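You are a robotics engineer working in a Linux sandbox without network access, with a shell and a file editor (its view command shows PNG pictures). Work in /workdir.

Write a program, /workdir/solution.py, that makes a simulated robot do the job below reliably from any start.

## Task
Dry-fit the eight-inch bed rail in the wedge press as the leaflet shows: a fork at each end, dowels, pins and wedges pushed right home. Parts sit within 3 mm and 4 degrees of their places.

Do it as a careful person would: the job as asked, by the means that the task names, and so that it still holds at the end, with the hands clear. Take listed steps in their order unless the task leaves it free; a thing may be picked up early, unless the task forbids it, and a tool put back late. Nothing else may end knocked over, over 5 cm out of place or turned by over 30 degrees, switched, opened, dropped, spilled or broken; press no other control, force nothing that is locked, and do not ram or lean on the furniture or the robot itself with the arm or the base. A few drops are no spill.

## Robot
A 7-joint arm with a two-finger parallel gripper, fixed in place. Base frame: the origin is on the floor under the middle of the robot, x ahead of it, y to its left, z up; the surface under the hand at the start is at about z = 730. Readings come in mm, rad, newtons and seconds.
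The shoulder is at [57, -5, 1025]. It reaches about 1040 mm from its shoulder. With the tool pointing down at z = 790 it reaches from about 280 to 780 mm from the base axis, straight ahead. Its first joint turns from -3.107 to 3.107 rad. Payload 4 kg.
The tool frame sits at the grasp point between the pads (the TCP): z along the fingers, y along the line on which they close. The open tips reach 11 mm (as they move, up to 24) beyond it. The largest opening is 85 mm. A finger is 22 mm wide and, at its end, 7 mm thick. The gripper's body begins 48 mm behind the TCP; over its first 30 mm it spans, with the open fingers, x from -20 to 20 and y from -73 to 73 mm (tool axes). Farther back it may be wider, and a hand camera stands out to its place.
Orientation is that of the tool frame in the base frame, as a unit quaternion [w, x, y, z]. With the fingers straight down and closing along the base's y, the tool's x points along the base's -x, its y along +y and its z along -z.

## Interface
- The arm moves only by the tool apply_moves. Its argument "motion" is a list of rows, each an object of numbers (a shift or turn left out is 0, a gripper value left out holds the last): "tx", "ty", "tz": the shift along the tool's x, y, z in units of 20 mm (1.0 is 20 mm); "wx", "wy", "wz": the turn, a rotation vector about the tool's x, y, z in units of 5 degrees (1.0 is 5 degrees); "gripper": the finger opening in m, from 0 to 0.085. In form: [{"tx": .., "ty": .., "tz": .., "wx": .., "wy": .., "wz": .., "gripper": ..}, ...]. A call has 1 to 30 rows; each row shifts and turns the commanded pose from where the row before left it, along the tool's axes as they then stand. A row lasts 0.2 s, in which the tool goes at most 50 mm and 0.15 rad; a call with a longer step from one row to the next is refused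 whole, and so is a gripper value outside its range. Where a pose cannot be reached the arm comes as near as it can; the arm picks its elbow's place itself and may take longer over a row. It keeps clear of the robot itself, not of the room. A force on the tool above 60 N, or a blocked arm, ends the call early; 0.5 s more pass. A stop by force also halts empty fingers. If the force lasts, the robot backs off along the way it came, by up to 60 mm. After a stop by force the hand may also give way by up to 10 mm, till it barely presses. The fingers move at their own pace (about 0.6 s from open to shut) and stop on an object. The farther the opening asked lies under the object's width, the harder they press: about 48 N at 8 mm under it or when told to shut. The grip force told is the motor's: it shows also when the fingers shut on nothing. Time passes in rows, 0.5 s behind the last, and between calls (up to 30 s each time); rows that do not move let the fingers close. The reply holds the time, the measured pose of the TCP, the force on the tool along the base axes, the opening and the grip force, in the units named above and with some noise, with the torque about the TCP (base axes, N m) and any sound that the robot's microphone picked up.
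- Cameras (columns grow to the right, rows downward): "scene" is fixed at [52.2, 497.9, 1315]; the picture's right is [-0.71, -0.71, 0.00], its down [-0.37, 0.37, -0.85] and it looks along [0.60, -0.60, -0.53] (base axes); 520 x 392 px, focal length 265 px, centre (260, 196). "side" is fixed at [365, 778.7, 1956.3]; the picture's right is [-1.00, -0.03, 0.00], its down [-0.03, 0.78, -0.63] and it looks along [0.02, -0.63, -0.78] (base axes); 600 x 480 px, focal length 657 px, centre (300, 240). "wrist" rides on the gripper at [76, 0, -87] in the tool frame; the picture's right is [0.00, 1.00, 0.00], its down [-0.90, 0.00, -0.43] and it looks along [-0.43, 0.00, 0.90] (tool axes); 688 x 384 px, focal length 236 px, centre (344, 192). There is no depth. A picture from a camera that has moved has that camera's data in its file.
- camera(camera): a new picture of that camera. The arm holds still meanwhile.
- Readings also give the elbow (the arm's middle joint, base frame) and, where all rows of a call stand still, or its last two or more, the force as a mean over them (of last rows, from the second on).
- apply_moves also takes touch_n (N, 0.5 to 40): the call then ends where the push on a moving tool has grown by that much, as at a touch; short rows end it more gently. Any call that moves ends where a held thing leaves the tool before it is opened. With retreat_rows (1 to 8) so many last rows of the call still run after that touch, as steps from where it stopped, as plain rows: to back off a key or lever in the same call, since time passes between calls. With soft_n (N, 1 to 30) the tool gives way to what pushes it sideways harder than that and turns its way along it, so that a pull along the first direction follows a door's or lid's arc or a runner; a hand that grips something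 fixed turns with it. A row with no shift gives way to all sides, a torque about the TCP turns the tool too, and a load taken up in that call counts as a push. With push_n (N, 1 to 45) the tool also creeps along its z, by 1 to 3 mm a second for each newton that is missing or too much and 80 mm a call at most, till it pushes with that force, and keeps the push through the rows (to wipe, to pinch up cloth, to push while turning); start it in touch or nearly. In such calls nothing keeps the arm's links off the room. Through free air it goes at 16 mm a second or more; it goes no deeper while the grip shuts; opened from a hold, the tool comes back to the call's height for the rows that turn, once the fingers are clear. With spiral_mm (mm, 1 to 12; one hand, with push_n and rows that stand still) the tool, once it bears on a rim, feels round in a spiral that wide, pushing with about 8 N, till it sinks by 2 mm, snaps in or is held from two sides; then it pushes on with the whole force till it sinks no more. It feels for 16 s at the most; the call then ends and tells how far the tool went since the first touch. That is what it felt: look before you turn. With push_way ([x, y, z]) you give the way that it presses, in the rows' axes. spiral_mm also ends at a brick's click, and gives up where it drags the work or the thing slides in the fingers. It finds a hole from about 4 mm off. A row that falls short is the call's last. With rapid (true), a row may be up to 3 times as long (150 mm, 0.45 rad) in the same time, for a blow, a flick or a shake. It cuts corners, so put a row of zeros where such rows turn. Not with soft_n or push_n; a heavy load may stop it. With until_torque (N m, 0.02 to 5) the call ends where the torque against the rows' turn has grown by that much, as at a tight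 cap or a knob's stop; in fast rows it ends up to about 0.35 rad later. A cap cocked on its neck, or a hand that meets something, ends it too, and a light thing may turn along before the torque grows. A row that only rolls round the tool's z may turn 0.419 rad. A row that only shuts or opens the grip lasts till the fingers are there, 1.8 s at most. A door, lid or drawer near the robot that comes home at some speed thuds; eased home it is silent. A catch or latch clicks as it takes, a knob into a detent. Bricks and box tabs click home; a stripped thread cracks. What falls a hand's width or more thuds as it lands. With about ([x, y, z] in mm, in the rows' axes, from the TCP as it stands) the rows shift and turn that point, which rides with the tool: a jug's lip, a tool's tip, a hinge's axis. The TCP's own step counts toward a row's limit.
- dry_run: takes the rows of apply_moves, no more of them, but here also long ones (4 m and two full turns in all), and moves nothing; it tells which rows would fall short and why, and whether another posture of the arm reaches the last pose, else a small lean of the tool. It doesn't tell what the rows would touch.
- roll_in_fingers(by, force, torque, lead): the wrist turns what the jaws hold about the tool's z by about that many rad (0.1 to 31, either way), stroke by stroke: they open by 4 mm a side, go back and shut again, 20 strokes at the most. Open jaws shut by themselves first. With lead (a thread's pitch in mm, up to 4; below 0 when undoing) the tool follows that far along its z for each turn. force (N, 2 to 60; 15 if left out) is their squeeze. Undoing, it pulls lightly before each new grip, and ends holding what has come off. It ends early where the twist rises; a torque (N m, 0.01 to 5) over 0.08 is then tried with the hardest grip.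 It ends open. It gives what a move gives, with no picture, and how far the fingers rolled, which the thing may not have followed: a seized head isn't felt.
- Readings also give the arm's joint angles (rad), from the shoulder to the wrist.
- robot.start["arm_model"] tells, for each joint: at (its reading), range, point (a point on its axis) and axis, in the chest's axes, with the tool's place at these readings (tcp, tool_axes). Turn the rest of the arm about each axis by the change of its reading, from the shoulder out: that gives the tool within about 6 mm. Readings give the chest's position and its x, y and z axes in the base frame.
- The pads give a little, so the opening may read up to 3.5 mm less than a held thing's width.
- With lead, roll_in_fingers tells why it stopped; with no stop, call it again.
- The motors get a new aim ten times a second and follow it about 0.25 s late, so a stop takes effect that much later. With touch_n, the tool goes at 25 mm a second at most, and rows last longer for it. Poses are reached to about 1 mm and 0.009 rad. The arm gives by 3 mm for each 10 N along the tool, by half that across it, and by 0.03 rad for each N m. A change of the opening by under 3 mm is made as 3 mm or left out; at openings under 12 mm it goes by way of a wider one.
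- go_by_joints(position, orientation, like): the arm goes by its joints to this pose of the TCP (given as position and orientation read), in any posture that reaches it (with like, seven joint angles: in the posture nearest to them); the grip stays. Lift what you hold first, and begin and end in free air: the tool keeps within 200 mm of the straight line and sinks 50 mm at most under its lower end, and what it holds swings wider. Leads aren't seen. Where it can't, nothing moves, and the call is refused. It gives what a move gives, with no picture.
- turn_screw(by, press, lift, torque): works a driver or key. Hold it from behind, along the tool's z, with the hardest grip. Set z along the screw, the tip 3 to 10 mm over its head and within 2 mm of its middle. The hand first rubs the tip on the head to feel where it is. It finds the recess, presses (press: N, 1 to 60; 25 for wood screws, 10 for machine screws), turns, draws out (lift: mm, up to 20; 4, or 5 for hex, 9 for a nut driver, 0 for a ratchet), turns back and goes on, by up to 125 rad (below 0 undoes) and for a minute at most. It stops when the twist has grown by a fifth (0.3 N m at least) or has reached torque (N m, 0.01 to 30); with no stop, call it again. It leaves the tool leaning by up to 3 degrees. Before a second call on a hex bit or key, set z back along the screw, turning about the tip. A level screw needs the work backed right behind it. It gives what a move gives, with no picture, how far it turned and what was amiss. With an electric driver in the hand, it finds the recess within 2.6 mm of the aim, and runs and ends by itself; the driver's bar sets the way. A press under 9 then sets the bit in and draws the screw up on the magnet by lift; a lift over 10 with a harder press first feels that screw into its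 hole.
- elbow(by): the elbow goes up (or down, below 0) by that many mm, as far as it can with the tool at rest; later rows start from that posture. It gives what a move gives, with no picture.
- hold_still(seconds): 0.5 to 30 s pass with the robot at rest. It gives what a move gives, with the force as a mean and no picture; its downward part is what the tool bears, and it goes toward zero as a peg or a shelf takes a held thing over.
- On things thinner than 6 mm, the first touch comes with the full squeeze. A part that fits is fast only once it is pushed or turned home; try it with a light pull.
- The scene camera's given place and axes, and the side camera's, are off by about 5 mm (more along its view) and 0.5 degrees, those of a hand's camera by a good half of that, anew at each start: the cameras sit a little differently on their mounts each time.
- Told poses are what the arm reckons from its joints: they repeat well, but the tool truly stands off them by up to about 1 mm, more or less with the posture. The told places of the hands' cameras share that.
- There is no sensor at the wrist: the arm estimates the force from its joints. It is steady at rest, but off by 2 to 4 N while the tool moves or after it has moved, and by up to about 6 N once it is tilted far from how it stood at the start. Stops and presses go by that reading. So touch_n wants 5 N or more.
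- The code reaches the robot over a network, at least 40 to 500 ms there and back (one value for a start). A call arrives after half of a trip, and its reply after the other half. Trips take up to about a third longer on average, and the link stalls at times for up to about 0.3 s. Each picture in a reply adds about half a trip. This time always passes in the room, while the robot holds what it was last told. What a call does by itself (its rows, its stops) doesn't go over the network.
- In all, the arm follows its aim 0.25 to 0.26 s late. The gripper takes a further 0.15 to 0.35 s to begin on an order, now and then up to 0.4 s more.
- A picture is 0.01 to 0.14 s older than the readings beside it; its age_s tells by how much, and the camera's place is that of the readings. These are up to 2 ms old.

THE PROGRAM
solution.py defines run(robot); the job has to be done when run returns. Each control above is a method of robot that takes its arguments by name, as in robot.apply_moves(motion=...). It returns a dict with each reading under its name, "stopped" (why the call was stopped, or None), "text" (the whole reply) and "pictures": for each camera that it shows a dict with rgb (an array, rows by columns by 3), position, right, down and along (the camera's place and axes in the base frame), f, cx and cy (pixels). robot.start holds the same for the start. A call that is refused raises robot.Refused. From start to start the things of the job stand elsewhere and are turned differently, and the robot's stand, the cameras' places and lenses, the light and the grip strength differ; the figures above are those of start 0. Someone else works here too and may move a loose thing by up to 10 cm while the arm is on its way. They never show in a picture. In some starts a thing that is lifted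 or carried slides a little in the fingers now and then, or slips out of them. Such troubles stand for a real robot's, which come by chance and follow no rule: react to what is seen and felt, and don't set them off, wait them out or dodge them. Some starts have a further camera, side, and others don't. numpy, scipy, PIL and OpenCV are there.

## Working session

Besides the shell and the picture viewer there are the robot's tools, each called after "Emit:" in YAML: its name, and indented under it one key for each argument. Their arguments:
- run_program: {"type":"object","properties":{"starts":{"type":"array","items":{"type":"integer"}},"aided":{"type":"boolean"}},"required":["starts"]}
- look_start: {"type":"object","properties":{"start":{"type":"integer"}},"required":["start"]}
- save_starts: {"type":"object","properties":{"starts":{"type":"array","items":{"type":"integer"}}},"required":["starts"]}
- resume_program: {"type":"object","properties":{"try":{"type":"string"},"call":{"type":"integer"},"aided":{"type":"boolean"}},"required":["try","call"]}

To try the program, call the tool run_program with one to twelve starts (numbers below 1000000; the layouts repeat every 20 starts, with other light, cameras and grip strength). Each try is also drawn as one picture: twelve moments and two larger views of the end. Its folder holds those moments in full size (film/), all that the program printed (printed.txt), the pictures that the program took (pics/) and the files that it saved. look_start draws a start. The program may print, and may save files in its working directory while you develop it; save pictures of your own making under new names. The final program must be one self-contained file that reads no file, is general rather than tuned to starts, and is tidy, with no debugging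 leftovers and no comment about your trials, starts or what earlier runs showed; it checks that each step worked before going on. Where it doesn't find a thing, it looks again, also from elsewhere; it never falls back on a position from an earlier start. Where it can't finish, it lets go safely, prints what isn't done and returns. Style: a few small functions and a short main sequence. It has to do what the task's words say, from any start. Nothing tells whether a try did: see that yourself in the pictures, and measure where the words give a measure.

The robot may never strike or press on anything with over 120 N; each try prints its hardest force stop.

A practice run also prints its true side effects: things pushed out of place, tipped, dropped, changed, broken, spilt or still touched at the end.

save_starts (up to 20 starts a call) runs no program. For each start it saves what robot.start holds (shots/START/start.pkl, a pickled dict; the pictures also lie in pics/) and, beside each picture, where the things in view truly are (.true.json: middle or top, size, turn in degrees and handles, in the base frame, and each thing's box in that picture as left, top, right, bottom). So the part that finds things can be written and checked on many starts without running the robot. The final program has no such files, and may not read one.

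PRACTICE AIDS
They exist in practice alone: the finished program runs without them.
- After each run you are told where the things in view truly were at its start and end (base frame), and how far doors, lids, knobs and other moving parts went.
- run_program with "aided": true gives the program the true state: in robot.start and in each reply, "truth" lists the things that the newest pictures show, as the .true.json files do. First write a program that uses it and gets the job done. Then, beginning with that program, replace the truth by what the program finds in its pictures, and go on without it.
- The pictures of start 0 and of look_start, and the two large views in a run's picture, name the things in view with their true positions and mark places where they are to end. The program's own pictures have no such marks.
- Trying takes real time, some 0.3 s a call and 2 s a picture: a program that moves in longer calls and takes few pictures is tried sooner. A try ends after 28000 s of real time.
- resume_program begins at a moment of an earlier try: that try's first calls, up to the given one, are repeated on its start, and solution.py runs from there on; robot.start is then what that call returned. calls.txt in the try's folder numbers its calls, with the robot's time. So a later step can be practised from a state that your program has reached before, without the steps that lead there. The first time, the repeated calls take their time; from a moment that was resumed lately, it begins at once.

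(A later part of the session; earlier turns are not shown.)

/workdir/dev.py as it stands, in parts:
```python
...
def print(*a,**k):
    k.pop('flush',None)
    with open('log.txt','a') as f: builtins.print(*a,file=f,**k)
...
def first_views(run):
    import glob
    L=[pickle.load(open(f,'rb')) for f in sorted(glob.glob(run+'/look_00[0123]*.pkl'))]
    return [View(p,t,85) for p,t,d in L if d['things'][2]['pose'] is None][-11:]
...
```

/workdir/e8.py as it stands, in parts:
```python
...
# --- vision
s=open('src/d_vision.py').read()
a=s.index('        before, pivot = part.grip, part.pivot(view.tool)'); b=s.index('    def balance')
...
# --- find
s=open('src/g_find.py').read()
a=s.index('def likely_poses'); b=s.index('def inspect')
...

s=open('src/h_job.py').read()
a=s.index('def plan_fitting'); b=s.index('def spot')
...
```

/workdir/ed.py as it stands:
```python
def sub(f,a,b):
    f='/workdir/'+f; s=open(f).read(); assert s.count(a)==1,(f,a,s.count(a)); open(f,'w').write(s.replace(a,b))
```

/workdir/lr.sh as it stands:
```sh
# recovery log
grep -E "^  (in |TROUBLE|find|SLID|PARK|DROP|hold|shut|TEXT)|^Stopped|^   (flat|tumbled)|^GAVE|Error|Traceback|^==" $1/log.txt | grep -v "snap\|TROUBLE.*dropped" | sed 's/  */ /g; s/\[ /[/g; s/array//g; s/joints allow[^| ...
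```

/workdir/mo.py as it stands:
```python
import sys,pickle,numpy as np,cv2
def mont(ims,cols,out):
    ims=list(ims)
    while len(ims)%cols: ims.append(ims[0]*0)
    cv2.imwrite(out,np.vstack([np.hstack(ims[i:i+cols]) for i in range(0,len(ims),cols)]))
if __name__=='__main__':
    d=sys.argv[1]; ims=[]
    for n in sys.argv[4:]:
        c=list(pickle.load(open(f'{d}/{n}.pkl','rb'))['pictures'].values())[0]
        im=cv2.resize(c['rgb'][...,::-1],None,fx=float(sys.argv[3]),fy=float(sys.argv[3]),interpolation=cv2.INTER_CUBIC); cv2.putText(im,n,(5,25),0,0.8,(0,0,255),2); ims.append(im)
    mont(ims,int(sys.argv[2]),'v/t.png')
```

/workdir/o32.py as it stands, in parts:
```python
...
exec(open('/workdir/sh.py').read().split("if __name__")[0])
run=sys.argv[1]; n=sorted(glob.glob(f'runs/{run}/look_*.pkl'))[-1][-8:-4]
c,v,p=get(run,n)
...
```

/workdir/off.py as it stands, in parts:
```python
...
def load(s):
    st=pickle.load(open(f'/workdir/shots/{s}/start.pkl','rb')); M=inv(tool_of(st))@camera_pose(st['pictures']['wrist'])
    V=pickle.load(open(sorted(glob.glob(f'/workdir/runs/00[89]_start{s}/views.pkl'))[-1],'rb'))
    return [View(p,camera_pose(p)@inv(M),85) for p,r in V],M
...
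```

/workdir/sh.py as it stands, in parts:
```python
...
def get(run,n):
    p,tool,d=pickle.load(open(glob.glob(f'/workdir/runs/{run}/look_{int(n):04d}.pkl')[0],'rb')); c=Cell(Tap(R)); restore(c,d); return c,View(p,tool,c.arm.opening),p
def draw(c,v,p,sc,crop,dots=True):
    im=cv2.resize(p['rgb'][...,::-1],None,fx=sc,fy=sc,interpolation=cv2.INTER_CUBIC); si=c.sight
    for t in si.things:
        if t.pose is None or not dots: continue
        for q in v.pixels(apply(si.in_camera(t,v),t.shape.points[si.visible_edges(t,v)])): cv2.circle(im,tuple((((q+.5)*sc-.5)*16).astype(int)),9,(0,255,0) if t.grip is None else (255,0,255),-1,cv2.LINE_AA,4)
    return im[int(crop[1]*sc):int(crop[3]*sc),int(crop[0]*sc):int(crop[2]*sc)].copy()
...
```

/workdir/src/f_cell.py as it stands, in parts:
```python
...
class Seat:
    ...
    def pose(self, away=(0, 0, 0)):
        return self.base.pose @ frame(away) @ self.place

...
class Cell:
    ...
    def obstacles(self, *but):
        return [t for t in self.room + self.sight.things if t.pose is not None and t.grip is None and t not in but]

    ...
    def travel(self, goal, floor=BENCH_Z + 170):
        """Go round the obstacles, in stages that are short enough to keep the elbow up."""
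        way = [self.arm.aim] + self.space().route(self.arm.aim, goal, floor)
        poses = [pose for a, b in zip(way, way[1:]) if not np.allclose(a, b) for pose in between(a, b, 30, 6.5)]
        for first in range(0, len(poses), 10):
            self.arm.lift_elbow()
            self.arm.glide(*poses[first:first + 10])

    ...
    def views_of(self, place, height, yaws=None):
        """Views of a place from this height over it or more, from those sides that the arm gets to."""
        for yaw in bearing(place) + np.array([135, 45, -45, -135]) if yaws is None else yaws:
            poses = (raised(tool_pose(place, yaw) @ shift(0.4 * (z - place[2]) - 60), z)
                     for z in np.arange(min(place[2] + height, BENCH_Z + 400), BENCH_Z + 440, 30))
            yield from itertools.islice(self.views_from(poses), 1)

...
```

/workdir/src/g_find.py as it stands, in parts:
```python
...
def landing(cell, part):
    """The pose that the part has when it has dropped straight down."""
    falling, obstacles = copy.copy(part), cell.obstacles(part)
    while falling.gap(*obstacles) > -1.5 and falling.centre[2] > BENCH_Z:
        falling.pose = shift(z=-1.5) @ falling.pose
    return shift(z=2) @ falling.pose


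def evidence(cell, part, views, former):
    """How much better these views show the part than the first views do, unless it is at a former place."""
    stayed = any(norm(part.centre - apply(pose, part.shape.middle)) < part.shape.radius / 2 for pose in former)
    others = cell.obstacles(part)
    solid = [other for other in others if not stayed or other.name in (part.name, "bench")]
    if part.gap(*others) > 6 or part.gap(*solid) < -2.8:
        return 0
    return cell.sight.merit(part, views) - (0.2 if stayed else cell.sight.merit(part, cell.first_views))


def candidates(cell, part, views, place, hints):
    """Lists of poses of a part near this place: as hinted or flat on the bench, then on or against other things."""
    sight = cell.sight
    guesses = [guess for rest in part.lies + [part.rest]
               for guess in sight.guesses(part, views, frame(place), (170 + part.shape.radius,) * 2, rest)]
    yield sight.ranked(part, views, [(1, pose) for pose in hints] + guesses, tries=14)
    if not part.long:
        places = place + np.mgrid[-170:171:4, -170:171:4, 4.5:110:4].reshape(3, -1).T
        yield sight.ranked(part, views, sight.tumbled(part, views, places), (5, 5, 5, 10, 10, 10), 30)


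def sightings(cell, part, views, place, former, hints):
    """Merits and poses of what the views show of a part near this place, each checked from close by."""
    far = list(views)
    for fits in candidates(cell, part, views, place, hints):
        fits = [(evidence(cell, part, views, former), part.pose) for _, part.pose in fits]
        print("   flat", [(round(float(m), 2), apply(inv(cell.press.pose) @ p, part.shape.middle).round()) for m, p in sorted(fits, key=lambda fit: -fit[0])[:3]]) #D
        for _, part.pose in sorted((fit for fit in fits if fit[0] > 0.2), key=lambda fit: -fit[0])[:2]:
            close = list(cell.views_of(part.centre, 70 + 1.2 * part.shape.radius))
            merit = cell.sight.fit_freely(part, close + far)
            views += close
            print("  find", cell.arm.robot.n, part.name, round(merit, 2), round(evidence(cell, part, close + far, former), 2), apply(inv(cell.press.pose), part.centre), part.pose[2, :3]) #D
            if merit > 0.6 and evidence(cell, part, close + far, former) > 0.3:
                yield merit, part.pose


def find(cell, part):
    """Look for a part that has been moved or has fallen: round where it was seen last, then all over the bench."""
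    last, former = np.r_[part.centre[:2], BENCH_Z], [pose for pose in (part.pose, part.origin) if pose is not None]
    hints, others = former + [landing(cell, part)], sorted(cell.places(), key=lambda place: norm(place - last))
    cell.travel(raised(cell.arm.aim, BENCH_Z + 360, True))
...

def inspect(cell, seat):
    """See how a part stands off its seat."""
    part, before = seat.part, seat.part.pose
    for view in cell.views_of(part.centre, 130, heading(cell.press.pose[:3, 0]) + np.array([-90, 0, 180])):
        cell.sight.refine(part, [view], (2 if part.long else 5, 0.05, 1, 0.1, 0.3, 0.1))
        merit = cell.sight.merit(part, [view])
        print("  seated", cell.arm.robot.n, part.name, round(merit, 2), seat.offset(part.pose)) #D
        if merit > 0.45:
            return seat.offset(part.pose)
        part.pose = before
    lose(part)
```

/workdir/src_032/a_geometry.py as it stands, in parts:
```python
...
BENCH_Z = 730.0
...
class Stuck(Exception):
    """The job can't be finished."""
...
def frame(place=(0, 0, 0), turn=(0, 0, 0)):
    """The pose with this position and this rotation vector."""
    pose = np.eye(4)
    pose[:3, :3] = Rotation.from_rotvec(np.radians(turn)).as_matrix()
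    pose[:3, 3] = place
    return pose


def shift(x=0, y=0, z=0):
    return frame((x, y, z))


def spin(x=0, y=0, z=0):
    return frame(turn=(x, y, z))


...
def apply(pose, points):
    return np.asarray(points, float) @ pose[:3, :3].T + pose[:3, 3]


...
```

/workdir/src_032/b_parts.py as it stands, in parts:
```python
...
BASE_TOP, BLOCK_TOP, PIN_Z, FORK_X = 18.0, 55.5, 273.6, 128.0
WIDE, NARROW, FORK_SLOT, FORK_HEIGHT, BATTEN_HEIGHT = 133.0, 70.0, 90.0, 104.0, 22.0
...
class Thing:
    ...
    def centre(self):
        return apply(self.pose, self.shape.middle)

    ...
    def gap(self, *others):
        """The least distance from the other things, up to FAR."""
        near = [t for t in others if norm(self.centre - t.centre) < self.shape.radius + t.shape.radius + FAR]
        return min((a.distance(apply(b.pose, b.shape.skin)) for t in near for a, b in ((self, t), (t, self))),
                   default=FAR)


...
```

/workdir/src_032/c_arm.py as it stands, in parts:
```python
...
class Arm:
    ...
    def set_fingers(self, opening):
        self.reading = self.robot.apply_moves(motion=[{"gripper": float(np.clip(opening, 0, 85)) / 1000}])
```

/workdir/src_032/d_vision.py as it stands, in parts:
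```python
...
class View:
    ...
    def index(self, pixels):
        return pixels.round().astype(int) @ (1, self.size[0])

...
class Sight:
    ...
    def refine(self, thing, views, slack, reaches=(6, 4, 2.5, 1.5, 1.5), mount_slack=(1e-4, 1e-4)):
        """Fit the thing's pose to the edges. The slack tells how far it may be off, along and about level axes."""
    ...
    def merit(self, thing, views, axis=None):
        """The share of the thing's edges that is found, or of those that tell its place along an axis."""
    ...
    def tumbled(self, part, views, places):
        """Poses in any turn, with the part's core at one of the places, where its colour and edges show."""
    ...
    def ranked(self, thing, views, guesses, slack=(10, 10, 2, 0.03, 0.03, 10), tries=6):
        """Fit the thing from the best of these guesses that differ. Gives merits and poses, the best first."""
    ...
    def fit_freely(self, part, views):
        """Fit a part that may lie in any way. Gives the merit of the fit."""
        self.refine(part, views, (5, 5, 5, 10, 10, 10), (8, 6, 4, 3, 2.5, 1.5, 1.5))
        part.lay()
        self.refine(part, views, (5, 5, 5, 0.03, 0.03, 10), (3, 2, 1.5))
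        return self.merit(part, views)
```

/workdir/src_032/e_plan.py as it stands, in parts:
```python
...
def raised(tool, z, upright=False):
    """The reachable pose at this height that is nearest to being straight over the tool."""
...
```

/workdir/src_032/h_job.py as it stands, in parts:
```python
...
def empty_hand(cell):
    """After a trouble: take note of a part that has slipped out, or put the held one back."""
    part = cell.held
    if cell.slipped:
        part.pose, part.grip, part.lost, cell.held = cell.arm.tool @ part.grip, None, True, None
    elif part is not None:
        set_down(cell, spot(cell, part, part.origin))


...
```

```bash
cd /workdir && grep -E "ELBOW|^   ->|TEXT|TROUBLE" runs/033_start191/log.txt | awk '/ELBOW/{n=$2} n>=755 && n<=790' | cut -c1-330; echo; grep -E "ELBOW|^   ->" runs/033_start191/log.txt | awk '/ELBOW/{n=$2} n>=1180 && n<=1340' | sed 's/\.[0-9]\{6,\}//' | paste - - | cut -c1-170
```

```text
  ELBOW 756 172.42304642306374 [1.044, -0.518, 1.766, 1.939, -0.079, 1.115, 0.609]
   -> 65.82479462651634 [1.302, -0.283, 2.281, 1.932, -0.365, 1.206, 0.97]
  ELBOW 759 107.77388337663993 [1.429, -0.518, 2.381, 2.11, -0.283, 0.827, 1.031]
   -> 39.34573012046133 [1.719, -0.428, 2.794, 2.101, -0.499, 0.922, 1.281]
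  ELBOW 768 105.85687163154026 [1.73, -0.712, 2.597, 2.166, -0.426, 0.534, 1.185]
   -> 35.115660787820914 [1.974, -0.646, 2.95, 2.157, -0.74, 0.674, 1.506]
  ELBOW 771 50.1235633891073 [1.881, -0.382, 2.592, 1.583, 0.206, 1.236, -0.532]
   -> 50.5330969079775 [1.883, -0.38, 2.592, 1.585, 0.206, 1.234, -0.531]
  ELBOW 773 58.06995952278666 [1.747, -0.744, 2.611, 0.981, 0.354, 1.494, -1.292]
   -> 32.65812874265869 [1.829, -0.717, 2.813, 0.976, 0.218, 1.475, -1.211]
  TEXT 775 joints allow a turn about the tool's z of: [2.094, -4.538] | the upper arm leant on something, up to 39 N | stops so far: 1 | stopped in row 8: the arm was blocked (upper arm on something outside); the commanded pose is now the measured one [ 1.53 -1.16  2.46  0.78  0.14  1.57 -1.15]
  TROUBLE 775 the arm was stopped on its way: stopped in row 8: the arm was blocked (upper arm on something outside); the commanded pose is now the measured one 9.2
  ELBOW 775 78.33610948164231 [1.529, -1.155, 2.457, 0.777, 0.141, 1.566, -1.147]
   -> 39.85351296014972 [1.614, -1.105, 2.772, 0.768, -0.122, 1.576, -1.025]
  ELBOW 777 102.19769396982413 [1.618, -0.785, 2.435, 1.285, 0.188, 1.323, -0.81]
   -> 51.93204831827115 [1.766, -0.724, 2.749, 1.272, -0.03, 1.326, -0.642]
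  ELBOW 779 120.70490229044103 [1.468, -0.499, 2.204, 1.901, 0.051, 0.874, -0.017]
   -> 60.26868152430495 [1.703, -0.4, 2.574, 1.89, -0.192, 0.901, 0.229]
  ELBOW 781 137.36022426599718 [1.525, -0.651, 2.363, 2.222, -0.237, 0.572, 0.969]
   -> 41.29453822353204 [1.871, -0.527, 2.869, 2.208, -0.651, 0.728, 1.419]
  ELBOW 790 96.23599146666437 [1.751, -0.773, 2.677, 2.152, -0.469, 0.513, 1.299]
   -> 78.41136608172943 [1.806, -0.752, 2.763, 2.152, -0.569, 0.546, 1.4]

  ELBOW 1180 62 [2.484, -0.367, 2.496, 1.824, 0.253, 1.035, -2.059]	   -> 24 [2.704, -0.328, 2.803, 1.815, 0.126, 1.019, -1.923]
  ELBOW 1184 98 [2.353, -0.433, 2.26, 1.82, 0.38, 1.068, -1.539]	   -> 76 [2.435, -0.396, 2.391, 1.819, 0.311, 1.047, -1.466]
  ELBOW 1186 137 [2.306, -0.536, 2.094, 1.77, 0.506, 1.14, -0.552]	   -> 47 [2.637, -0.386, 2.644, 1.763, 0.208, 1.049, -0.248]
  ELBOW 1188 115 [2.41, -0.515, 2.236, 1.726, 0.443, 1.121, 0.623]	   -> 57 [2.632, -0.424, 2.597, 1.717, 0.244, 1.068, 0.819]
  ELBOW 1190 116 [2.456, -0.545, 2.251, 1.676, 0.457, 1.143, 1.728]	   -> 66 [2.635, -0.463, 2.56, 1.67, 0.279, 1.091, 1.895]
  ELBOW 1193 85 [2.567, -0.499, 2.436, 1.662, 0.354, 1.112, 2.053]	   -> 58 [2.679, -0.463, 2.618, 1.656, 0.255, 1.091, 2.145]
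  ELBOW 1195 82 [2.608, -0.525, 2.48, 1.606, 0.342, 1.134, 0.946]	   -> 58 [2.704, -0.492, 2.641, 1.602, 0.253, 1.115, 1.031]
  ELBOW 1198 79 [2.625, -0.531, 2.503, 1.585, 0.335, 1.14, 0.511]	   -> 51 [2.737, -0.497, 2.688, 1.581, 0.23, 1.119, 0.609]
  ELBOW 1200 83 [2.58, -0.536, 2.471, 1.59, 0.358, 1.141, -0.494]	   -> 66 [2.648, -0.513, 2.585, 1.587, 0.291, 1.127, -0.431]
  ELBOW 1203 79 [2.58, -0.531, 2.494, 1.588, 0.344, 1.14, -1.026]	   -> 52 [2.691, -0.496, 2.681, 1.583, 0.239, 1.119, -0.927]
  ELBOW 1205 74 [2.571, -0.492, 2.513, 1.641, 0.316, 1.11, -2.126]	   -> 48 [2.684, -0.461, 2.693, 1.635, 0.218, 1.093, -2.032]
  ELBOW 1208 69 [2.581, -0.475, 2.532, 1.66, 0.3, 1.1, -2.557]	   -> 43 [2.704, -0.443, 2.724, 1.656, 0.201, 1.08, -2.47]
  ELBOW 1210 111 [2.445, -0.541, 2.278, 1.667, 0.447, 1.143, -1.588]	   -> 51 [2.674, -0.454, 2.662, 1.658, 0.232, 1.087, -1.384]
  ELBOW 1212 126 [2.421, -0.571, 2.204, 1.663, 0.492, 1.164, -0.522]	   -> 19 [2.852, -0.429, 2.909, 1.648, 0.108, 1.079, -0.155]
  ELBOW 1214 101 [2.501, -0.524, 2.337, 1.663, 0.41, 1.131, 0.667]	   -> 37 [2.772, -0.438, 2.772, 1.655, 0.175, 1.08, 0.888]
  ELBOW 1216 114 [2.471, -0.545, 2.265, 1.669, 0.449, 1.143, 1.742]	   -> 65 [2.651, -0.466, 2.571, 1.662, 0.272, 1.094, 1.908]
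  ELBOW 1219 84 [2.583, -0.501, 2.452, 1.67, 0.344, 1.096, 2.061]	   -> 57 [2.691, -0.466, 2.627, 1.669, 0.248, 1.075, 2.152]
  ELBOW 1221 85 [2.609, -0.532, 2.464, 1.618, 0.363, 1.122, 0.929]	   -> 65 [2.686, -0.504, 2.592, 1.618, 0.29, 1.101, 0.997]
  ELBOW 1224 80 [2.635, -0.538, 2.498, 1.6, 0.349, 1.122, 0.496]	   -> 52 [2.749, -0.501, 2.684, 1.597, 0.243, 1.101, 0.595]
  ELBOW 1226 86 [2.585, -0.541, 2.464, 1.604, 0.365, 1.126, -0.499]	   -> 67 [2.658, -0.517, 2.59, 1.6, 0.293, 1.107, -0.431]
  ELBOW 1229 77 [2.602, -0.527, 2.522, 1.604, 0.333, 1.114, -1.016]	   -> 55 [2.69, -0.501, 2.665, 1.6, 0.253, 1.098, -0.939]
  ELBOW 1231 80 [2.566, -0.508, 2.487, 1.651, 0.337, 1.103, -2.15]	   -> 52 [2.684, -0.471, 2.676, 1.646, 0.232, 1.082, -2.047]
  ELBOW 1234 65 [2.618, -0.473, 2.58, 1.672, 0.281, 1.077, -2.545]	   -> 30 [2.782, -0.44, 2.827, 1.665, 0.152, 1.061, -2.419]
  ELBOW 1236 69 [2.416, -0.349, 2.321, 1.506, 0.255, 1.396, -1.862]	   -> 38 [2.594, -0.304, 2.595, 1.501, 0.157, 1.382, -1.761]
  ELBOW 1242 61 [1.869, 0.133, 2.204, 1.878, -0.108, 1.346, 2.402]	   -> 61 [1.869, 0.129, 2.203, 1.876, -0.108, 1.346, 2.398]
  ELBOW 1244 52 [2.058, -0.199, 2.117, 1.693, 0.175, 1.356, 0.941]	   -> 51 [2.058, -0.197, 2.117, 1.695, 0.173, 1.354, 0.944]
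  ELBOW 1247 62 [2.19, -0.265, 2.224, 1.618, 0.216, 1.367, 0.471]	   -> 62 [2.19, -0.265, 2.224, 1.618, 0.216, 1.367, 0.473]
  ELBOW 1257 114 [2.302, -0.449, 2.047, 1.491, 0.398, 1.443, 0.337]	   -> 54 [2.531, -0.335, 2.47, 1.485, 0.209, 1.393, 0.527]
  ELBOW 1259 105 [2.621, -0.527, 2.21, 1.319, 0.415, 1.496, 1.347]	   -> 49 [2.826, -0.436, 2.608, 1.316, 0.216, 1.445, 1.517]
  ELBOW 1262 93 [2.803, -0.579, 2.313, 1.199, 0.415, 1.531, 1.977]	   -> 34 [3.023, -0.499, 2.759, 1.189, 0.18, 1.485, 2.161]
  ELBOW 1264 58 [2.981, -0.607, 2.45, 0.789, 0.389, 1.843, 1.395]	   -> 38 [3.051, -0.578, 2.649, 0.787, 0.272, 1.824, 1.463]
  ELBOW 1267 53 [3.044, -0.681, 2.447, 0.651, 0.443, 1.901, 0.506]	   -> 53 [3.042, -0.681, 2.447, 0.653, 0.443, 1.899, 0.508]
  ELBOW 1269 52 [2.883, -0.665, 2.464, 0.67, 0.422, 1.89, -0.347]	   -> 35 [2.939, -0.641, 2.653, 0.668, 0.302, 1.874, -0.29]
  ELBOW 1273 56 [2.761, -0.579, 2.48, 0.827, 0.358, 1.819, -1.962]	   -> 37 [2.834, -0.555, 2.672, 0.822, 0.25, 1.805, -1.904]
  ELBOW 1276 75 [2.663, -0.548, 2.449, 1.196, 0.339, 1.511, -2.47]	   -> 44 [2.782, -0.511, 2.683, 1.187, 0.216, 1.491, -2.375]
  ELBOW 1278 98 [2.634, -0.55, 2.218, 1.161, 0.435, 1.62, -1.721]	   -> 47 [2.819, -0.468, 2.618, 1.154, 0.23, 1.573, -1.562]
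  ELBOW 1280 100 [2.686, -0.51, 2.194, 1.229, 0.405, 1.595, -0.698]	   -> 48 [2.878, -0.426, 2.587, 1.223, 0.218, 1.552, -0.539]
  ELBOW 1282 114 [2.698, -0.497, 2.073, 1.297, 0.433, 1.587, 0.283]	   -> 67 [2.85, -0.41, 2.4, 1.292, 0.272, 1.541, 0.426]
  ELBOW 1284 114 [2.745, -0.466, 2.035, 1.354, 0.414, 1.571, 1.3]	   -> 57 [2.948, -0.356, 2.442, 1.349, 0.229, 1.518, 1.475]
  ELBOW 1287 118 [2.77, -0.461, 2.032, 1.487, 0.412, 1.449, 1.894]	   -> 67 [2.939, -0.363, 2.361, 1.482, 0.255, 1.401, 2.053]
  ELBOW 1289 100 [2.955, -0.527, 2.196, 1.208, 0.421, 1.6, 1.07]	   -> 81 [3.016, -0.49, 2.335, 1.206, 0.346, 1.581, 1.133]
  ELBOW 1292 110 [3.011, -0.642, 2.206, 1.152, 0.501, 1.574, 0.377]	   -> 91 [3.058, -0.606, 2.332, 1.15, 0.422, 1.548, 0.435]
  ELBOW 1294 96 [2.911, -0.56, 2.286, 1.241, 0.412, 1.511, -0.621]	   -> 75 [2.979, -0.527, 2.431, 1.236, 0.333, 1.492, -0.557]
  ELBOW 1297 103 [2.876, -0.602, 2.353, 1.47, 0.435, 1.253, -1.07]	   -> 86 [2.93, -0.572, 2.459, 1.468, 0.37, 1.234, -1.014]
  ELBOW 1299 82 [2.798, -0.445, 2.342, 1.485, 0.323, 1.344, -1.765]	   -> 58 [2.904, -0.407, 2.522, 1.482, 0.239, 1.328, -1.681]
  ELBOW 1302 78 [2.752, -0.407, 2.346, 1.532, 0.293, 1.328, -2.51]	   -> 54 [2.862, -0.37, 2.527, 1.531, 0.216, 1.311, -2.431]
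  ELBOW 1304 92 [2.634, -0.367, 2.082, 1.442, 0.319, 1.515, -1.834]	   -> 65 [2.745, -0.314, 2.288, 1.438, 0.237, 1.496, -1.747]
  ELBOW 1306 83 [2.599, -0.295, 1.997, 1.534, 0.272, 1.485, -0.794]	   -> 57 [2.71, -0.243, 2.19, 1.531, 0.201, 1.47, -0.712]
  ELBOW 1308 65 [2.517, -0.208, 1.887, 1.618, 0.202, 1.461, 0.274]	   -> 18 [2.871, -0.12, 2.386, 1.607, 0.086, 1.447, 0.435]
  ELBOW 1313 80 [2.831, -0.286, 2.042, 1.644, 0.255, 1.375, 0.866]	   -> 54 [2.951, -0.234, 2.236, 1.642, 0.183, 1.36, 0.951]
  ELBOW 1316 102 [2.897, -0.377, 2.042, 1.564, 0.335, 1.41, 0.36]	   -> 85 [2.951, -0.342, 2.147, 1.562, 0.286, 1.395, 0.414]
  ELBOW 1318 83 [2.796, -0.344, 2.138, 1.463, 0.29, 1.492, -0.426]	   -> 58 [2.909, -0.297, 2.337, 1.459, 0.213, 1.475, -0.344]
  ELBOW 1321 70 [2.77, -0.326, 2.251, 1.45, 0.251, 1.482, -0.843]	   -> 39 [2.946, -0.278, 2.529, 1.445, 0.159, 1.466, -0.742]
  ELBOW 1327 91 [2.7, -0.325, 2.005, 1.508, 0.291, 1.497, -0.644]	   -> 64 [2.803, -0.271, 2.192, 1.504, 0.218, 1.478, -0.564]
  ELBOW 1329 137 [2.894, -0.522, 1.92, 1.347, 0.485, 1.599, 0.227]	   -> 95 [2.985, -0.431, 2.162, 1.344, 0.353, 1.55, 0.349]
  ELBOW 1331 183 [3.058, -0.747, 1.709, 1.171, 0.759, 1.763, 1.108]	   -> 183 [3.058, -0.745, 1.71, 1.171, 0.759, 1.763, 1.107]
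  ELBOW 1334 196 [3.06, -0.785, 1.644, 1.166, 0.808, 1.801, 1.089]	   -> 195 [3.061, -0.785, 1.644, 1.166, 0.806, 1.801, 1.089]
  ELBOW 1337 194 [3.06, -0.782, 1.648, 1.169, 0.81, 1.792, 1.073]	   -> 194 [3.06, -0.782, 1.648, 1.169, 0.81, 1.792, 1.073]
  ELBOW 1340 203 [3.061, -0.819, 1.604, 1.145, 0.857, 1.822, 0.895]	   -> 196 [3.061, -0.801, 1.635, 1.145, 0.833, 1.806, 0.913]
```

```bash
cd /workdir && grep -E "ELBOW|^   ->|TEXT.*(reach|leant)|POSTURE|^==|  hold|PARK" runs/033_start191/log.txt | awk '/ELBOW/{n=$2} n<=760' | sed 's/\.[0-9]\{6,\}//' | awk '/ELBOW/{a=$0; next} /->/{split(a,f,/[\[,]/); j=f[2]+0; k=f[4]+0; if (k>1.0||k<-1.0) print a, $0; next} {print}' | cut -c1-170 | head -40; python - <<'E'
import pickle,glob,numpy as np
np.set_printoptions(precision=2,suppress=True,linewidth=200)
# joint 3 along normal runs
for r in sorted(glob.glob('runs/031_*'))+sorted(glob.glob('runs/032_*'))+sorted(glob.glob('runs/033_*')):
    J=np.array([pickle.load(open(f,'rb'))[2]['reading']['joint angles'] for f in sorted(glob.glob(r+'/look_*.pkl'))[::2]])
    print(r,len(J),'j3',J[:,2].min(),J[:,2].max(),'j2',J[:,1].min())
E
```

```text
  POSTURE [0.319, 0.185, 0.119, 1.271, 0.122, 1.789, -2.159] [-0.5   0.23  0.32 -0.22 -0.   -0.24] None
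== 0 call 40 t=78.9 cpu=36
  hold wide board 1.3 [-0.07  0.02 -0.03] 34
== 1 call 71 t=158.4 cpu=39
  hold dowel 29.9 [-60.02 -19.96   0.  ] 24
  hold dowel 32.2 [-103.99  -34.66   14.59] 24
== 2 call 538 t=1136.0 cpu=200
  hold dowel 27.9 [-120.01  -19.98    0.04] 24
  hold dowel 21.1 [-53.53 -20.     0.  ] 24
== 3 call 629 t=1285.6 cpu=211
  hold dowel 9.7 [29.98  0.   -0.04] 24
  PARK dowel [-20.  110.   -0.2] [-0. -0.  1.]
  hold dowel 30.4 [-172.31   -5.78   -0.41] 22
  PARK dowel [-520.   150.    -0.2] [-0. -0.  1.]
  hold dowel 32.1 [-9.67 17.26 28.24] 22
  ELBOW 756 172 [1.044, -0.518, 1.766, 1.939, -0.079, 1.115, 0.609]    -> 65 [1.302, -0.283, 2.281, 1.932, -0.365, 1.206, 0.97]
  ELBOW 759 107 [1.429, -0.518, 2.381, 2.11, -0.283, 0.827, 1.031]    -> 39 [1.719, -0.428, 2.794, 2.101, -0.499, 0.922, 1.281]
runs/031_start161 64 j3 -0.642 0.777 j2 -0.168
runs/031_start167 64 j3 -0.668 2.838 j2 -1.019
runs/031_start168 58 j3 -0.527 0.689 j2 0.183
runs/031_start172 57 j3 -0.45 0.606 j2 0.182
runs/031_start174 64 j3 -0.78 0.866 j2 -0.15
runs/031_start177 64 j3 -0.503 0.62 j2 0.182
runs/032_start180 70 j3 -0.763 0.867 j2 0.101
runs/032_start183 161 j3 -0.904 0.833 j2 0.162
runs/032_start185 101 j3 -0.846 0.784 j2 0.155
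runs/033_start186 260 j3 -0.784 0.826 j2 0.012
runs/033_start189 277 j3 -0.819 1.002 j2 -0.15
runs/033_start191 350 j3 -0.525 2.82 j2 -1.454
```

```bash
cd /workdir && ls runs/033_start186/look_0[78]* | tr '\n' ' ' | sed 's/runs.033_start186.look_//g; s/.pkl//g'; python sh.py 033_start186 3 2 220,60,480,280 800r 804r 808r 812r 2>&1 | tail -3
```

```text
0728 0731 0734 0737 0747 0750 0753 0756 0763 0766 0769 0773 0780 0783 0787 0791 0799 0803 0807 0812 0821 0824 0827 0831 0839 0843 0846 0851 0859 0862 0866 0870 0878 0881 0884 0887 0893 0896 0899     p,tool,d=pickle.load(open(glob.glob(f'/workdir/runs/{run}/look_{int(n):04d}.pkl')[0],'rb')); c=Cell(Tap(R)); restore(c,d); return c,View(p,tool,c.arm.opening),p
                              ~~~~~~~~~~~~~~~~~~~~~~~~~~~~~~~~~~~~~~~~~~~~~~~~~~~~~~~^^^
IndexError: list index out of range
```

```bash
cd /workdir && python sh.py 033_start186 3 2 220,60,480,280 799r 803r 807r 812r 2>&1 | tail -3
```

```text
(no output)
```

View /workdir/v/t.png

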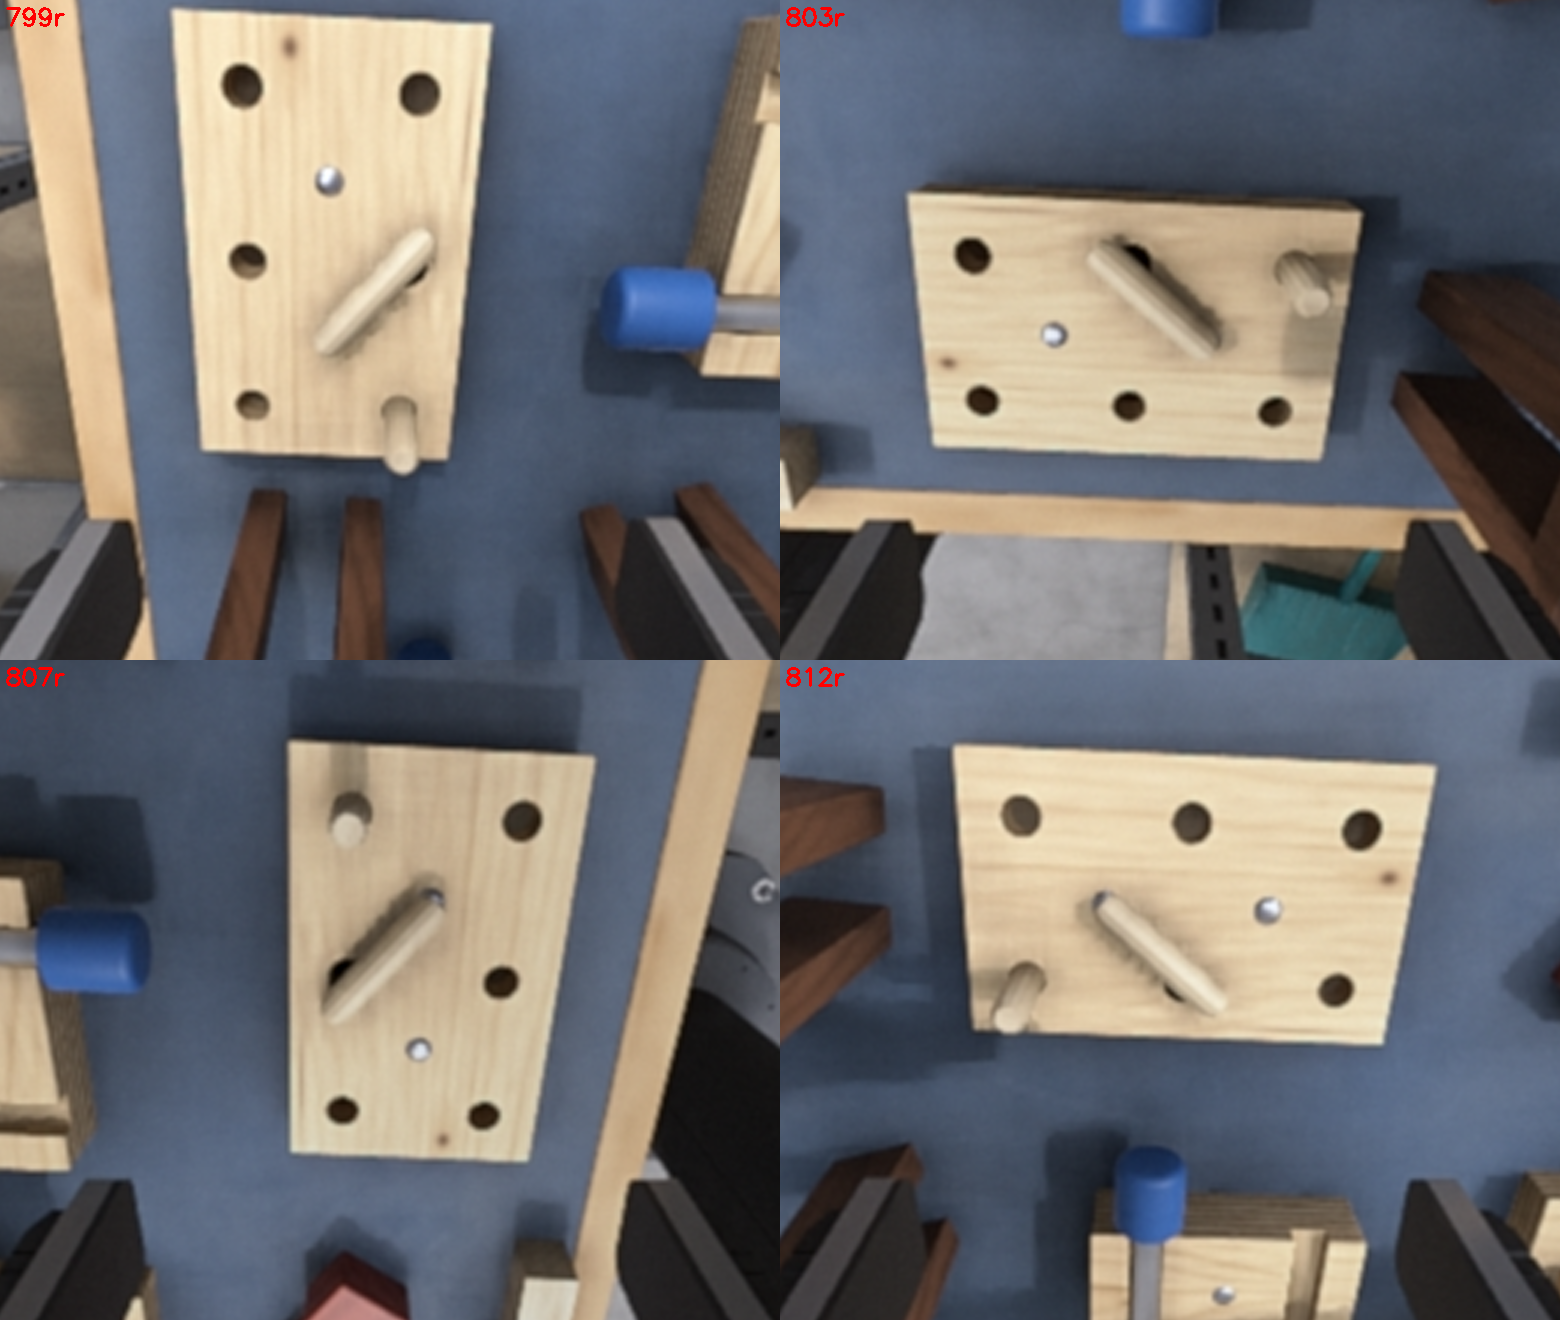

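```bash
cd /workdir && cat > o35.py <<'E'
from sh import *
run='033_start186'
c,v,p=get(run,791); c.first_views=first_views('runs/'+run); si=c.sight
d=pickle.load(open(f'runs/{run}/look_0812.pkl','rb'))[2]; tr=d['truth']; tr=tr['things'] if isinstance(tr,dict) else tr
T=[t for t in tr if t['name']=='fluted dowel' and t['tilt']>45][0]; print(T)
part=next(q for q in c.parts if q.pose is None)
far=[get(run,n)[1] for n in (747,750,753,756)]; mid=[get(run,n)[1] for n in (780,783,787,791)]; close=[get(run,n)[1] for n in (799,803,807,812)]
print('clarity',si.clarity)
best=[]
for yaw in range(0,180,2):
    part.pose=frame(T['centre'],(0,0,yaw))@spin(y=90)@shift(z=-22); best.append((si.merit(part,close),yaw,part.pose))
m,yaw,P=max(best,key=lambda b:b[0]); part.pose=P
print(yaw,[round(si.merit(part,V),2) for V in (far,mid,close,c.first_views)],[round(si.merit(part,[v]),2) for v in close])
for name,V in (('close',close),('close+mid',close+mid),('close+far',close+far)):
  for dx in (0,3,-3):
    part.pose=P@shift(z=dx); m=si.fit_freely(part,V); print(name,dx,round(m,2),part.centre-T['centre'],round(si.merit(part,c.first_views),2))
part.pose=P
ims=[draw(c,v,get(run,n)[2],6,(290,110,390,200)) for v,n in zip(close,(799,803,807,812))]; mont(ims,2,'v/t.png')
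E
python o35.py
```

```text
{'name': 'fluted dowel', 'centre': [383.0, -296.0, 753.0], 'size': [10.0, 10.0, 44.0], 'yaw': -40.0, 'tilt': 90, 'foot_top_z': [746.0, 760.0]}
clarity 0.8749551143534859
50 [np.float64(0.5), np.float64(0.41), np.float64(0.54), np.float64(0.33)] [np.float64(0.4), np.float64(0.5), np.float64(0.67), np.float64(0.37)]
close 0 0.59 [-0.76  0.17 -1.84] 0.32
close 3 0.59 [-0.73  0.13 -1.55] 0.31
close -3 0.59 [-0.74  0.13 -1.58] 0.32
close+mid 0 0.7 [-0.   -0.91  1.12] 0.33
close+mid 3 0.69 [ 0.04 -0.94  1.32] 0.32
close+mid -3 0.57 [-0.76  0.23 -2.21] 0.31
close+far 0 0.56 [-0.69  0.11 -1.43] 0.32
close+far 3 0.54 [-0.64  0.05 -1.07] 0.32
close+far -3 0.55 [-0.75  0.14 -1.76] 0.33
```

View /workdir/v/t.png

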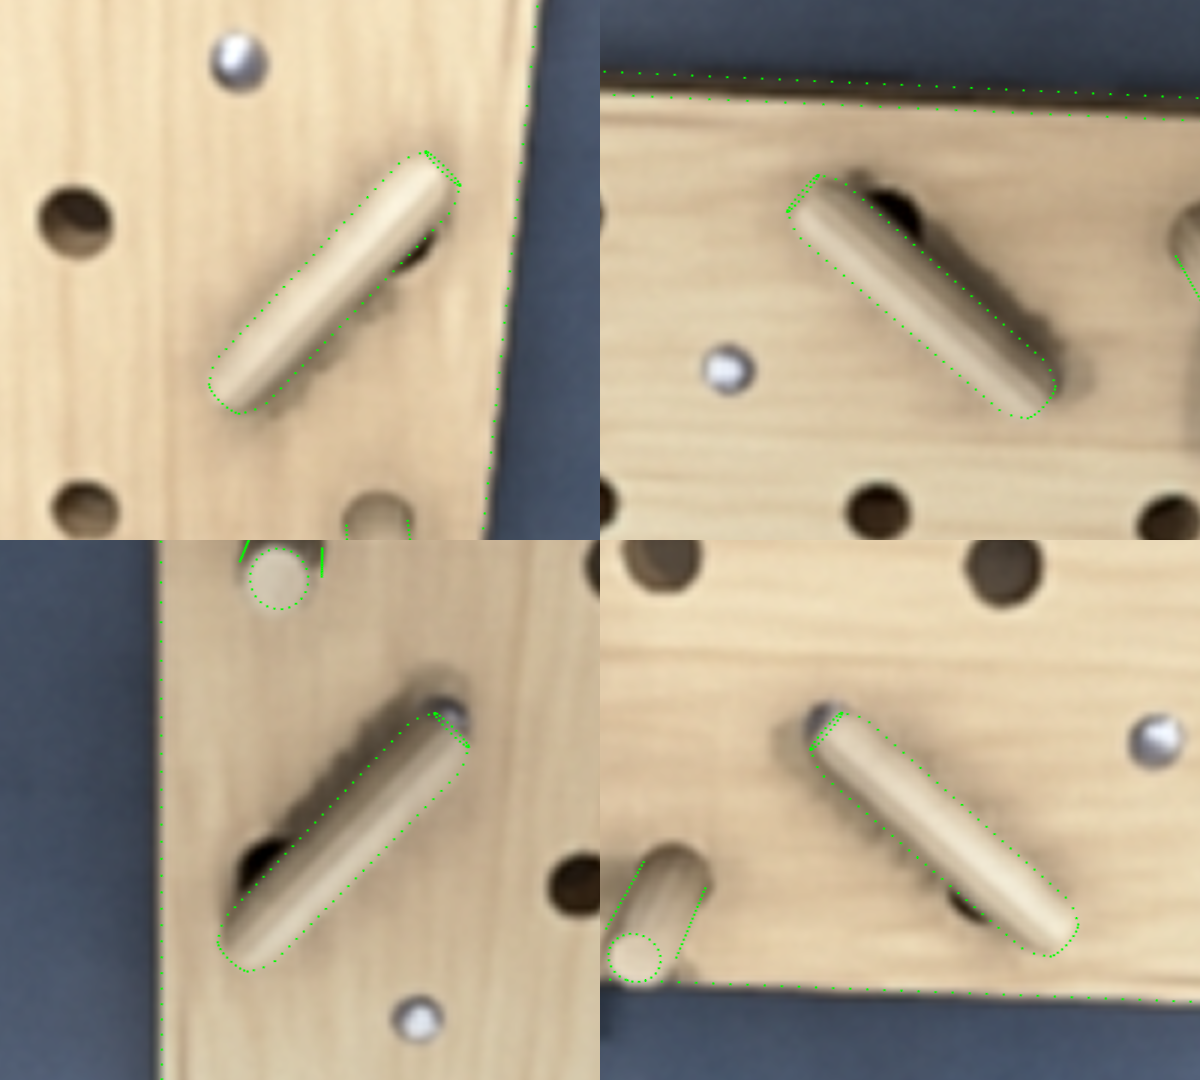

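```bash
cd /workdir && python - <<'E'
from ed import sub
s=open('src/g_find.py').read()
a=s.index('def evidence('); b=s.index('def inspect(')
s=s[:a]+'''def evidence(cell, part, views, former):
    """How much better these views show the part than the first views do, or than chance near a former place."""
    stayed = any(norm(part.centre - apply(pose, part.shape.middle)) < part.shape.radius / 2 for pose in former)
    others = cell.obstacles(part, cell.leaflet)
    solid = [other for other in others if not stayed or other.name in (part.name, "bench")]
    if part.gap(*others) > 6 or part.gap(*solid) < -2.8:
        return 0
    return cell.sight.merit(part, views) - min(cell.sight.merit(part, cell.first_views), 0.3 if stayed else 1)


def candidates(cell, part, views, place, hints):
    """Lists of poses of a part near this place: as hinted or flat on the bench, then on or against other things."""
    sight = cell.sight
    guesses = [guess for rest in part.lies + [part.rest]
               for guess in sight.guesses(part, views, frame(place), (170 + part.shape.radius,) * 2, rest)]
    yield sight.ranked(part, views, [(1, pose) for pose in hints] + guesses, tries=14)
    for low, high in () if part.long else ((4.5, 110), (BASE_TOP + WIDE + 5, 270)):
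        places = place + np.mgrid[-170:171:4, -170:171:4, low:high:4].reshape(3, -1).T
        yield sight.ranked(part, views, sight.tumbled(part, views, places), (5, 5, 5, 10, 10, 10), 30)


def sightings(cell, part, places, former):
    """Evidence and pose of what may be the part near these places, each time checked from close by."""
    for height, place in itertools.product((330, 190), places):
        part.pose = None
        far = list(cell.views_of(place, height))
        views = list(far)
        for fits in candidates(cell, part, views, place, former) if far else ():
            fits = [(evidence(cell, part, views, former), part.pose) for _, part.pose in fits]
            print("   flat", [(round(float(m), 2), apply(inv(cell.press.pose) @ p, part.shape.middle).round()) for m, p in sorted(fits, key=lambda fit: -fit[0])[:3]]) #D
            for _, part.pose in sorted((fit for fit in fits if fit[0] > 0.18), key=lambda fit: -fit[0])[:2]:
                close = list(cell.views_of(part.centre, 70 + 1.2 * part.shape.radius))
                views += close
                cell.sight.fit_freely(part, close + far)
                print("  find", cell.arm.robot.n, part.name, round(cell.sight.merit(part, close + far), 2), round(evidence(cell, part, close + far, former), 2), apply(inv(cell.press.pose), part.centre), part.pose[2, :3]) #D
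                yield evidence(cell, part, close + far, former), part.pose


def find(cell, part):
    """Look for a part that has been moved or has fallen: round where it was seen last, then all over the bench."""
    last, former = np.r_[part.centre[:2], BENCH_Z], [pose for pose in (part.pose, part.origin) if pose is not None]
    cell.travel(raised(cell.arm.aim, BENCH_Z + 360, True))
    cell.arm.set_fingers(85)
    best = 0.2, None
    for places in [last], sorted(cell.places(), key=lambda place: norm(place - last)):
        for sighting in sightings(cell, part, places, former) if best[0] < 0.3 else ():
            best = max(best, sighting, key=lambda fit: fit[0])
            if best[0] > 0.42:
                break
    part.pose, part.lost = best[1], False
    if part.pose is None:
        raise Stuck(f"the {part.name} is not found")


'''+s[b:]
open('src/g_find.py','w').write(s)
sub('src/h_job.py','''        part.pose, part.grip, part.lost, cell.held = cell.arm.tool @ part.grip, None, True, None
''','''        part.pose, part.grip, part.lost, cell.held = cell.arm.tool @ part.grip, None, True, None
        part.pose = landing(cell, part)
''')
sub('src/d_vision.py','''        """Fit a part that may lie in any way. Gives the merit of the fit."""''','''        """Fit a part that may lie in any way."""''')
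sub('src/d_vision.py','''        self.refine(part, views, (5, 5, 5, 0.03, 0.03, 10), (3, 2, 1.5))
        return self.merit(part, views)
''','''        self.refine(part, views, (5, 5, 5, 0.03, 0.03, 10), (3, 2, 1.5))
''')
E
cat > o34.py <<'E'
from sh import *
import time
def replay(run,far,place):
    c,v,p=get(run,far[-1]); c.first_views=first_views('runs/'+run)
    part=[q for q in c.parts if q.pose is None][-1]; views=[get(run,n)[1] for n in far]
    former=[part.origin]; place=apply(c.press.pose,(*place,0))
    t=time.time()
    for fits in candidates(c,part,views,place,former):
        fits=sorted([(evidence(c,part,views,former),part.pose) for _,part.pose in fits],key=lambda f:-f[0])
        print('stage',round(time.time()-t),[(round(float(m),2),apply(inv(c.press.pose)@p,part.shape.middle).round()) for m,p in fits[:4]])
def looks(run,a,k=4): return [n for n in (int(f[-8:-4]) for f in sorted(glob.glob(f'runs/{run}/look_*.pkl'))) if n>a][:k]
for run,a,pl in (('033_start189',88,(-103,0)),('033_start191',1086,(-12,0)),('033_start191',89,(-281,168))):
    L=looks(run,a,12); print(run,L); replay(run,L[:4],pl)
E
python o34.py; sh lr.sh runs/033_start191 250 | sed -n 4,26p | cut -c1-150
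```

```text
033_start189 [92, 95, 98, 102, 109, 112, 115, 120, 126, 130, 133, 137]
stage 2 [(0.06, array([-281.,  170.,   27.])), (0.0, array([-270.,   12.,    5.])), (0.0, array([-271.,   17.,    5.])), (0.0, array([-268.,   19.,    5.]))]
stage 13 [(0.16, array([-119.,   37.,   37.])), (0.13, array([-119.,  -45.,   36.])), (0.12, array([-133.,  -45.,   34.])), (0.07, array([-131.,  -47.,   28.]))]
stage 24 [(0.34, array([-61.,  -1., 157.])), (0.33, array([-61.,  -1., 158.])), (0.31, array([-61.,  -1., 157.])), (0.0, array([-108.,  188.,  206.]))]
033_start191 [1096, 1100, 1105, 1108, 1117, 1122, 1127, 1132, 1143, 1148, 1153, 1158]
stage 1 [(0.0, array([-130.,  104.,    6.])), (0.0, array([-131.,  103.,    6.])), (0.0, array([169., 132.,   5.])), (0.0, array([182., 137.,   5.]))]
stage 11 [(0.36, array([-30., -52.,  30.])), (0.33, array([-26., -52.,  28.])), (0.27, array([  1., -51.,  38.])), (0.23, array([  1., -50.,  36.]))]
stage 23 [(0.46, array([ 16.,   2., 159.])), (0.43, array([ 16.,   2., 156.])), (0.0, array([-139.,   75.,  192.])), (0.0, array([-86.,  76., 197.]))]
033_start191 [96, 99, 102, 105, 111, 114, 119, 124, 132, 135, 138, 143]
stage 1 [(0.1, array([-280.,  169.,   27.])), (0.0, array([-269.,  131.,    4.])), (0.0, array([-264.,   14.,    4.])), (0.0, array([-269.,  164.,    4.]))]
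stage 12 [(0.37, array([-285.,  171.,   17.])), (0.3, array([-303.,  175.,   23.])), (0.18, array([-289.,  172.,   22.])), (0.09, array([-292.,  171.,   37.]))]
stage 22 [(0.0, array([-440.,  282.,  261.])), (0.0, array([-445.,  282.,  260.])), (0.0, array([-445.,  277.,  236.])), (0.0, array([-437.,  282.,  259.]))]
 hold dowel 29.9 [-60.02 -19.96 0. ] 24; shut 9.5 52.4 [0.9 -1. 0.2]; DROP 89 dowel [-280.74 167.98 71.22]
 flat [(0.2, ([-280., 169., 27.])), (0.0, ([-269., 131., 4.])), (0.0, ([-269., 164., 4.]))]
 find 124 dowel 0.34 0.14 [-280.72 168.97 30.92] [-0. 0. 1.]
 flat [(0.34, ([-286., 171., 18.])), (0.23, ([-135., 29., 25.])), (0.12, ([-288., 170., 24.]))]
 find 143 dowel 0.51 0.31 [-285.61 169.91 17.21] [-1. 0. 0.]
 find 160 dowel 0.59 0.14 [-134.01 27.86 22.31] [-1. -0. -0.]
 flat [(0.16, ([-280., 169., 27.])), (0.0, ([-269., 159., 4.])), (0.0, ([-286., 181., 6.]))]
 flat [(0.33, ([-286., 170., 21.])), (0.24, ([-283., 166., 30.])), (0.21, ([-281., 173., 32.]))]
 find 197 dowel 0.5 0.3 [-286.32 170.29 18.94] [-0.99 -0. 0.14]
 find 217 dowel 0.42 0.22 [-282.55 165.75 30.69] [-0.8 0. -0.6]
 flat [(0.22, ([-279., 168., 26.])), (0.0, ([-382., 134., 4.])), (0.0, ([-282., 168., 71.]))]
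 find 252 dowel 0.34 0.14 [-280.59 168.52 23.03] [-0. 0. 1.]
 flat [(0.17, ([-498., -97., 37.])), (0.12, ([-276., -102., 50.])), (0.07, ([-338., -98., 41.]))]
 flat [(0.28, ([-278., 171., 26.])), (0.14, ([77., 219., 6.])), (0.08, ([-278., 171., 40.]))]
 find 289 dowel 0.36 0.16 [-280.39 168.99 31.42] [-0. -0. 1.]
 flat [(0.06, ([-34., -47., 44.])), (0.04, ([-2., -46., 33.])), (0.0, ([-7., -50., 20.]))]
 flat [(0.26, ([-279., 172., 26.])), (0.15, ([-282., 164., 40.])), (0.0, ([-70., -147., 4.]))]
 find 326 dowel 0.4 0.2 [-280.24 172.41 25.06] [-0. 0. 1.]
 flat [(0.27, ([143., -49., 23.])), (0.18, ([4., -38., 28.])), (0.16, ([144., -49., 20.]))]
 find 345 dowel 0.54 0 [143.87 -48.13 18.82] [-0.99 -0.01 -0.13]
 flat [(0.24, ([147., 220., 7.])), (0.23, ([-294., 173., 41.])), (0.19, ([-284., 175., 26.]))]
 find 377 dowel 0.38 0 [146.66 219.61 -0.49] [-1. -0. 0.]
 find 398 dowel 0.44 0.12 [-294.09 172.9 40.01] [-0. -0. 1.]
```

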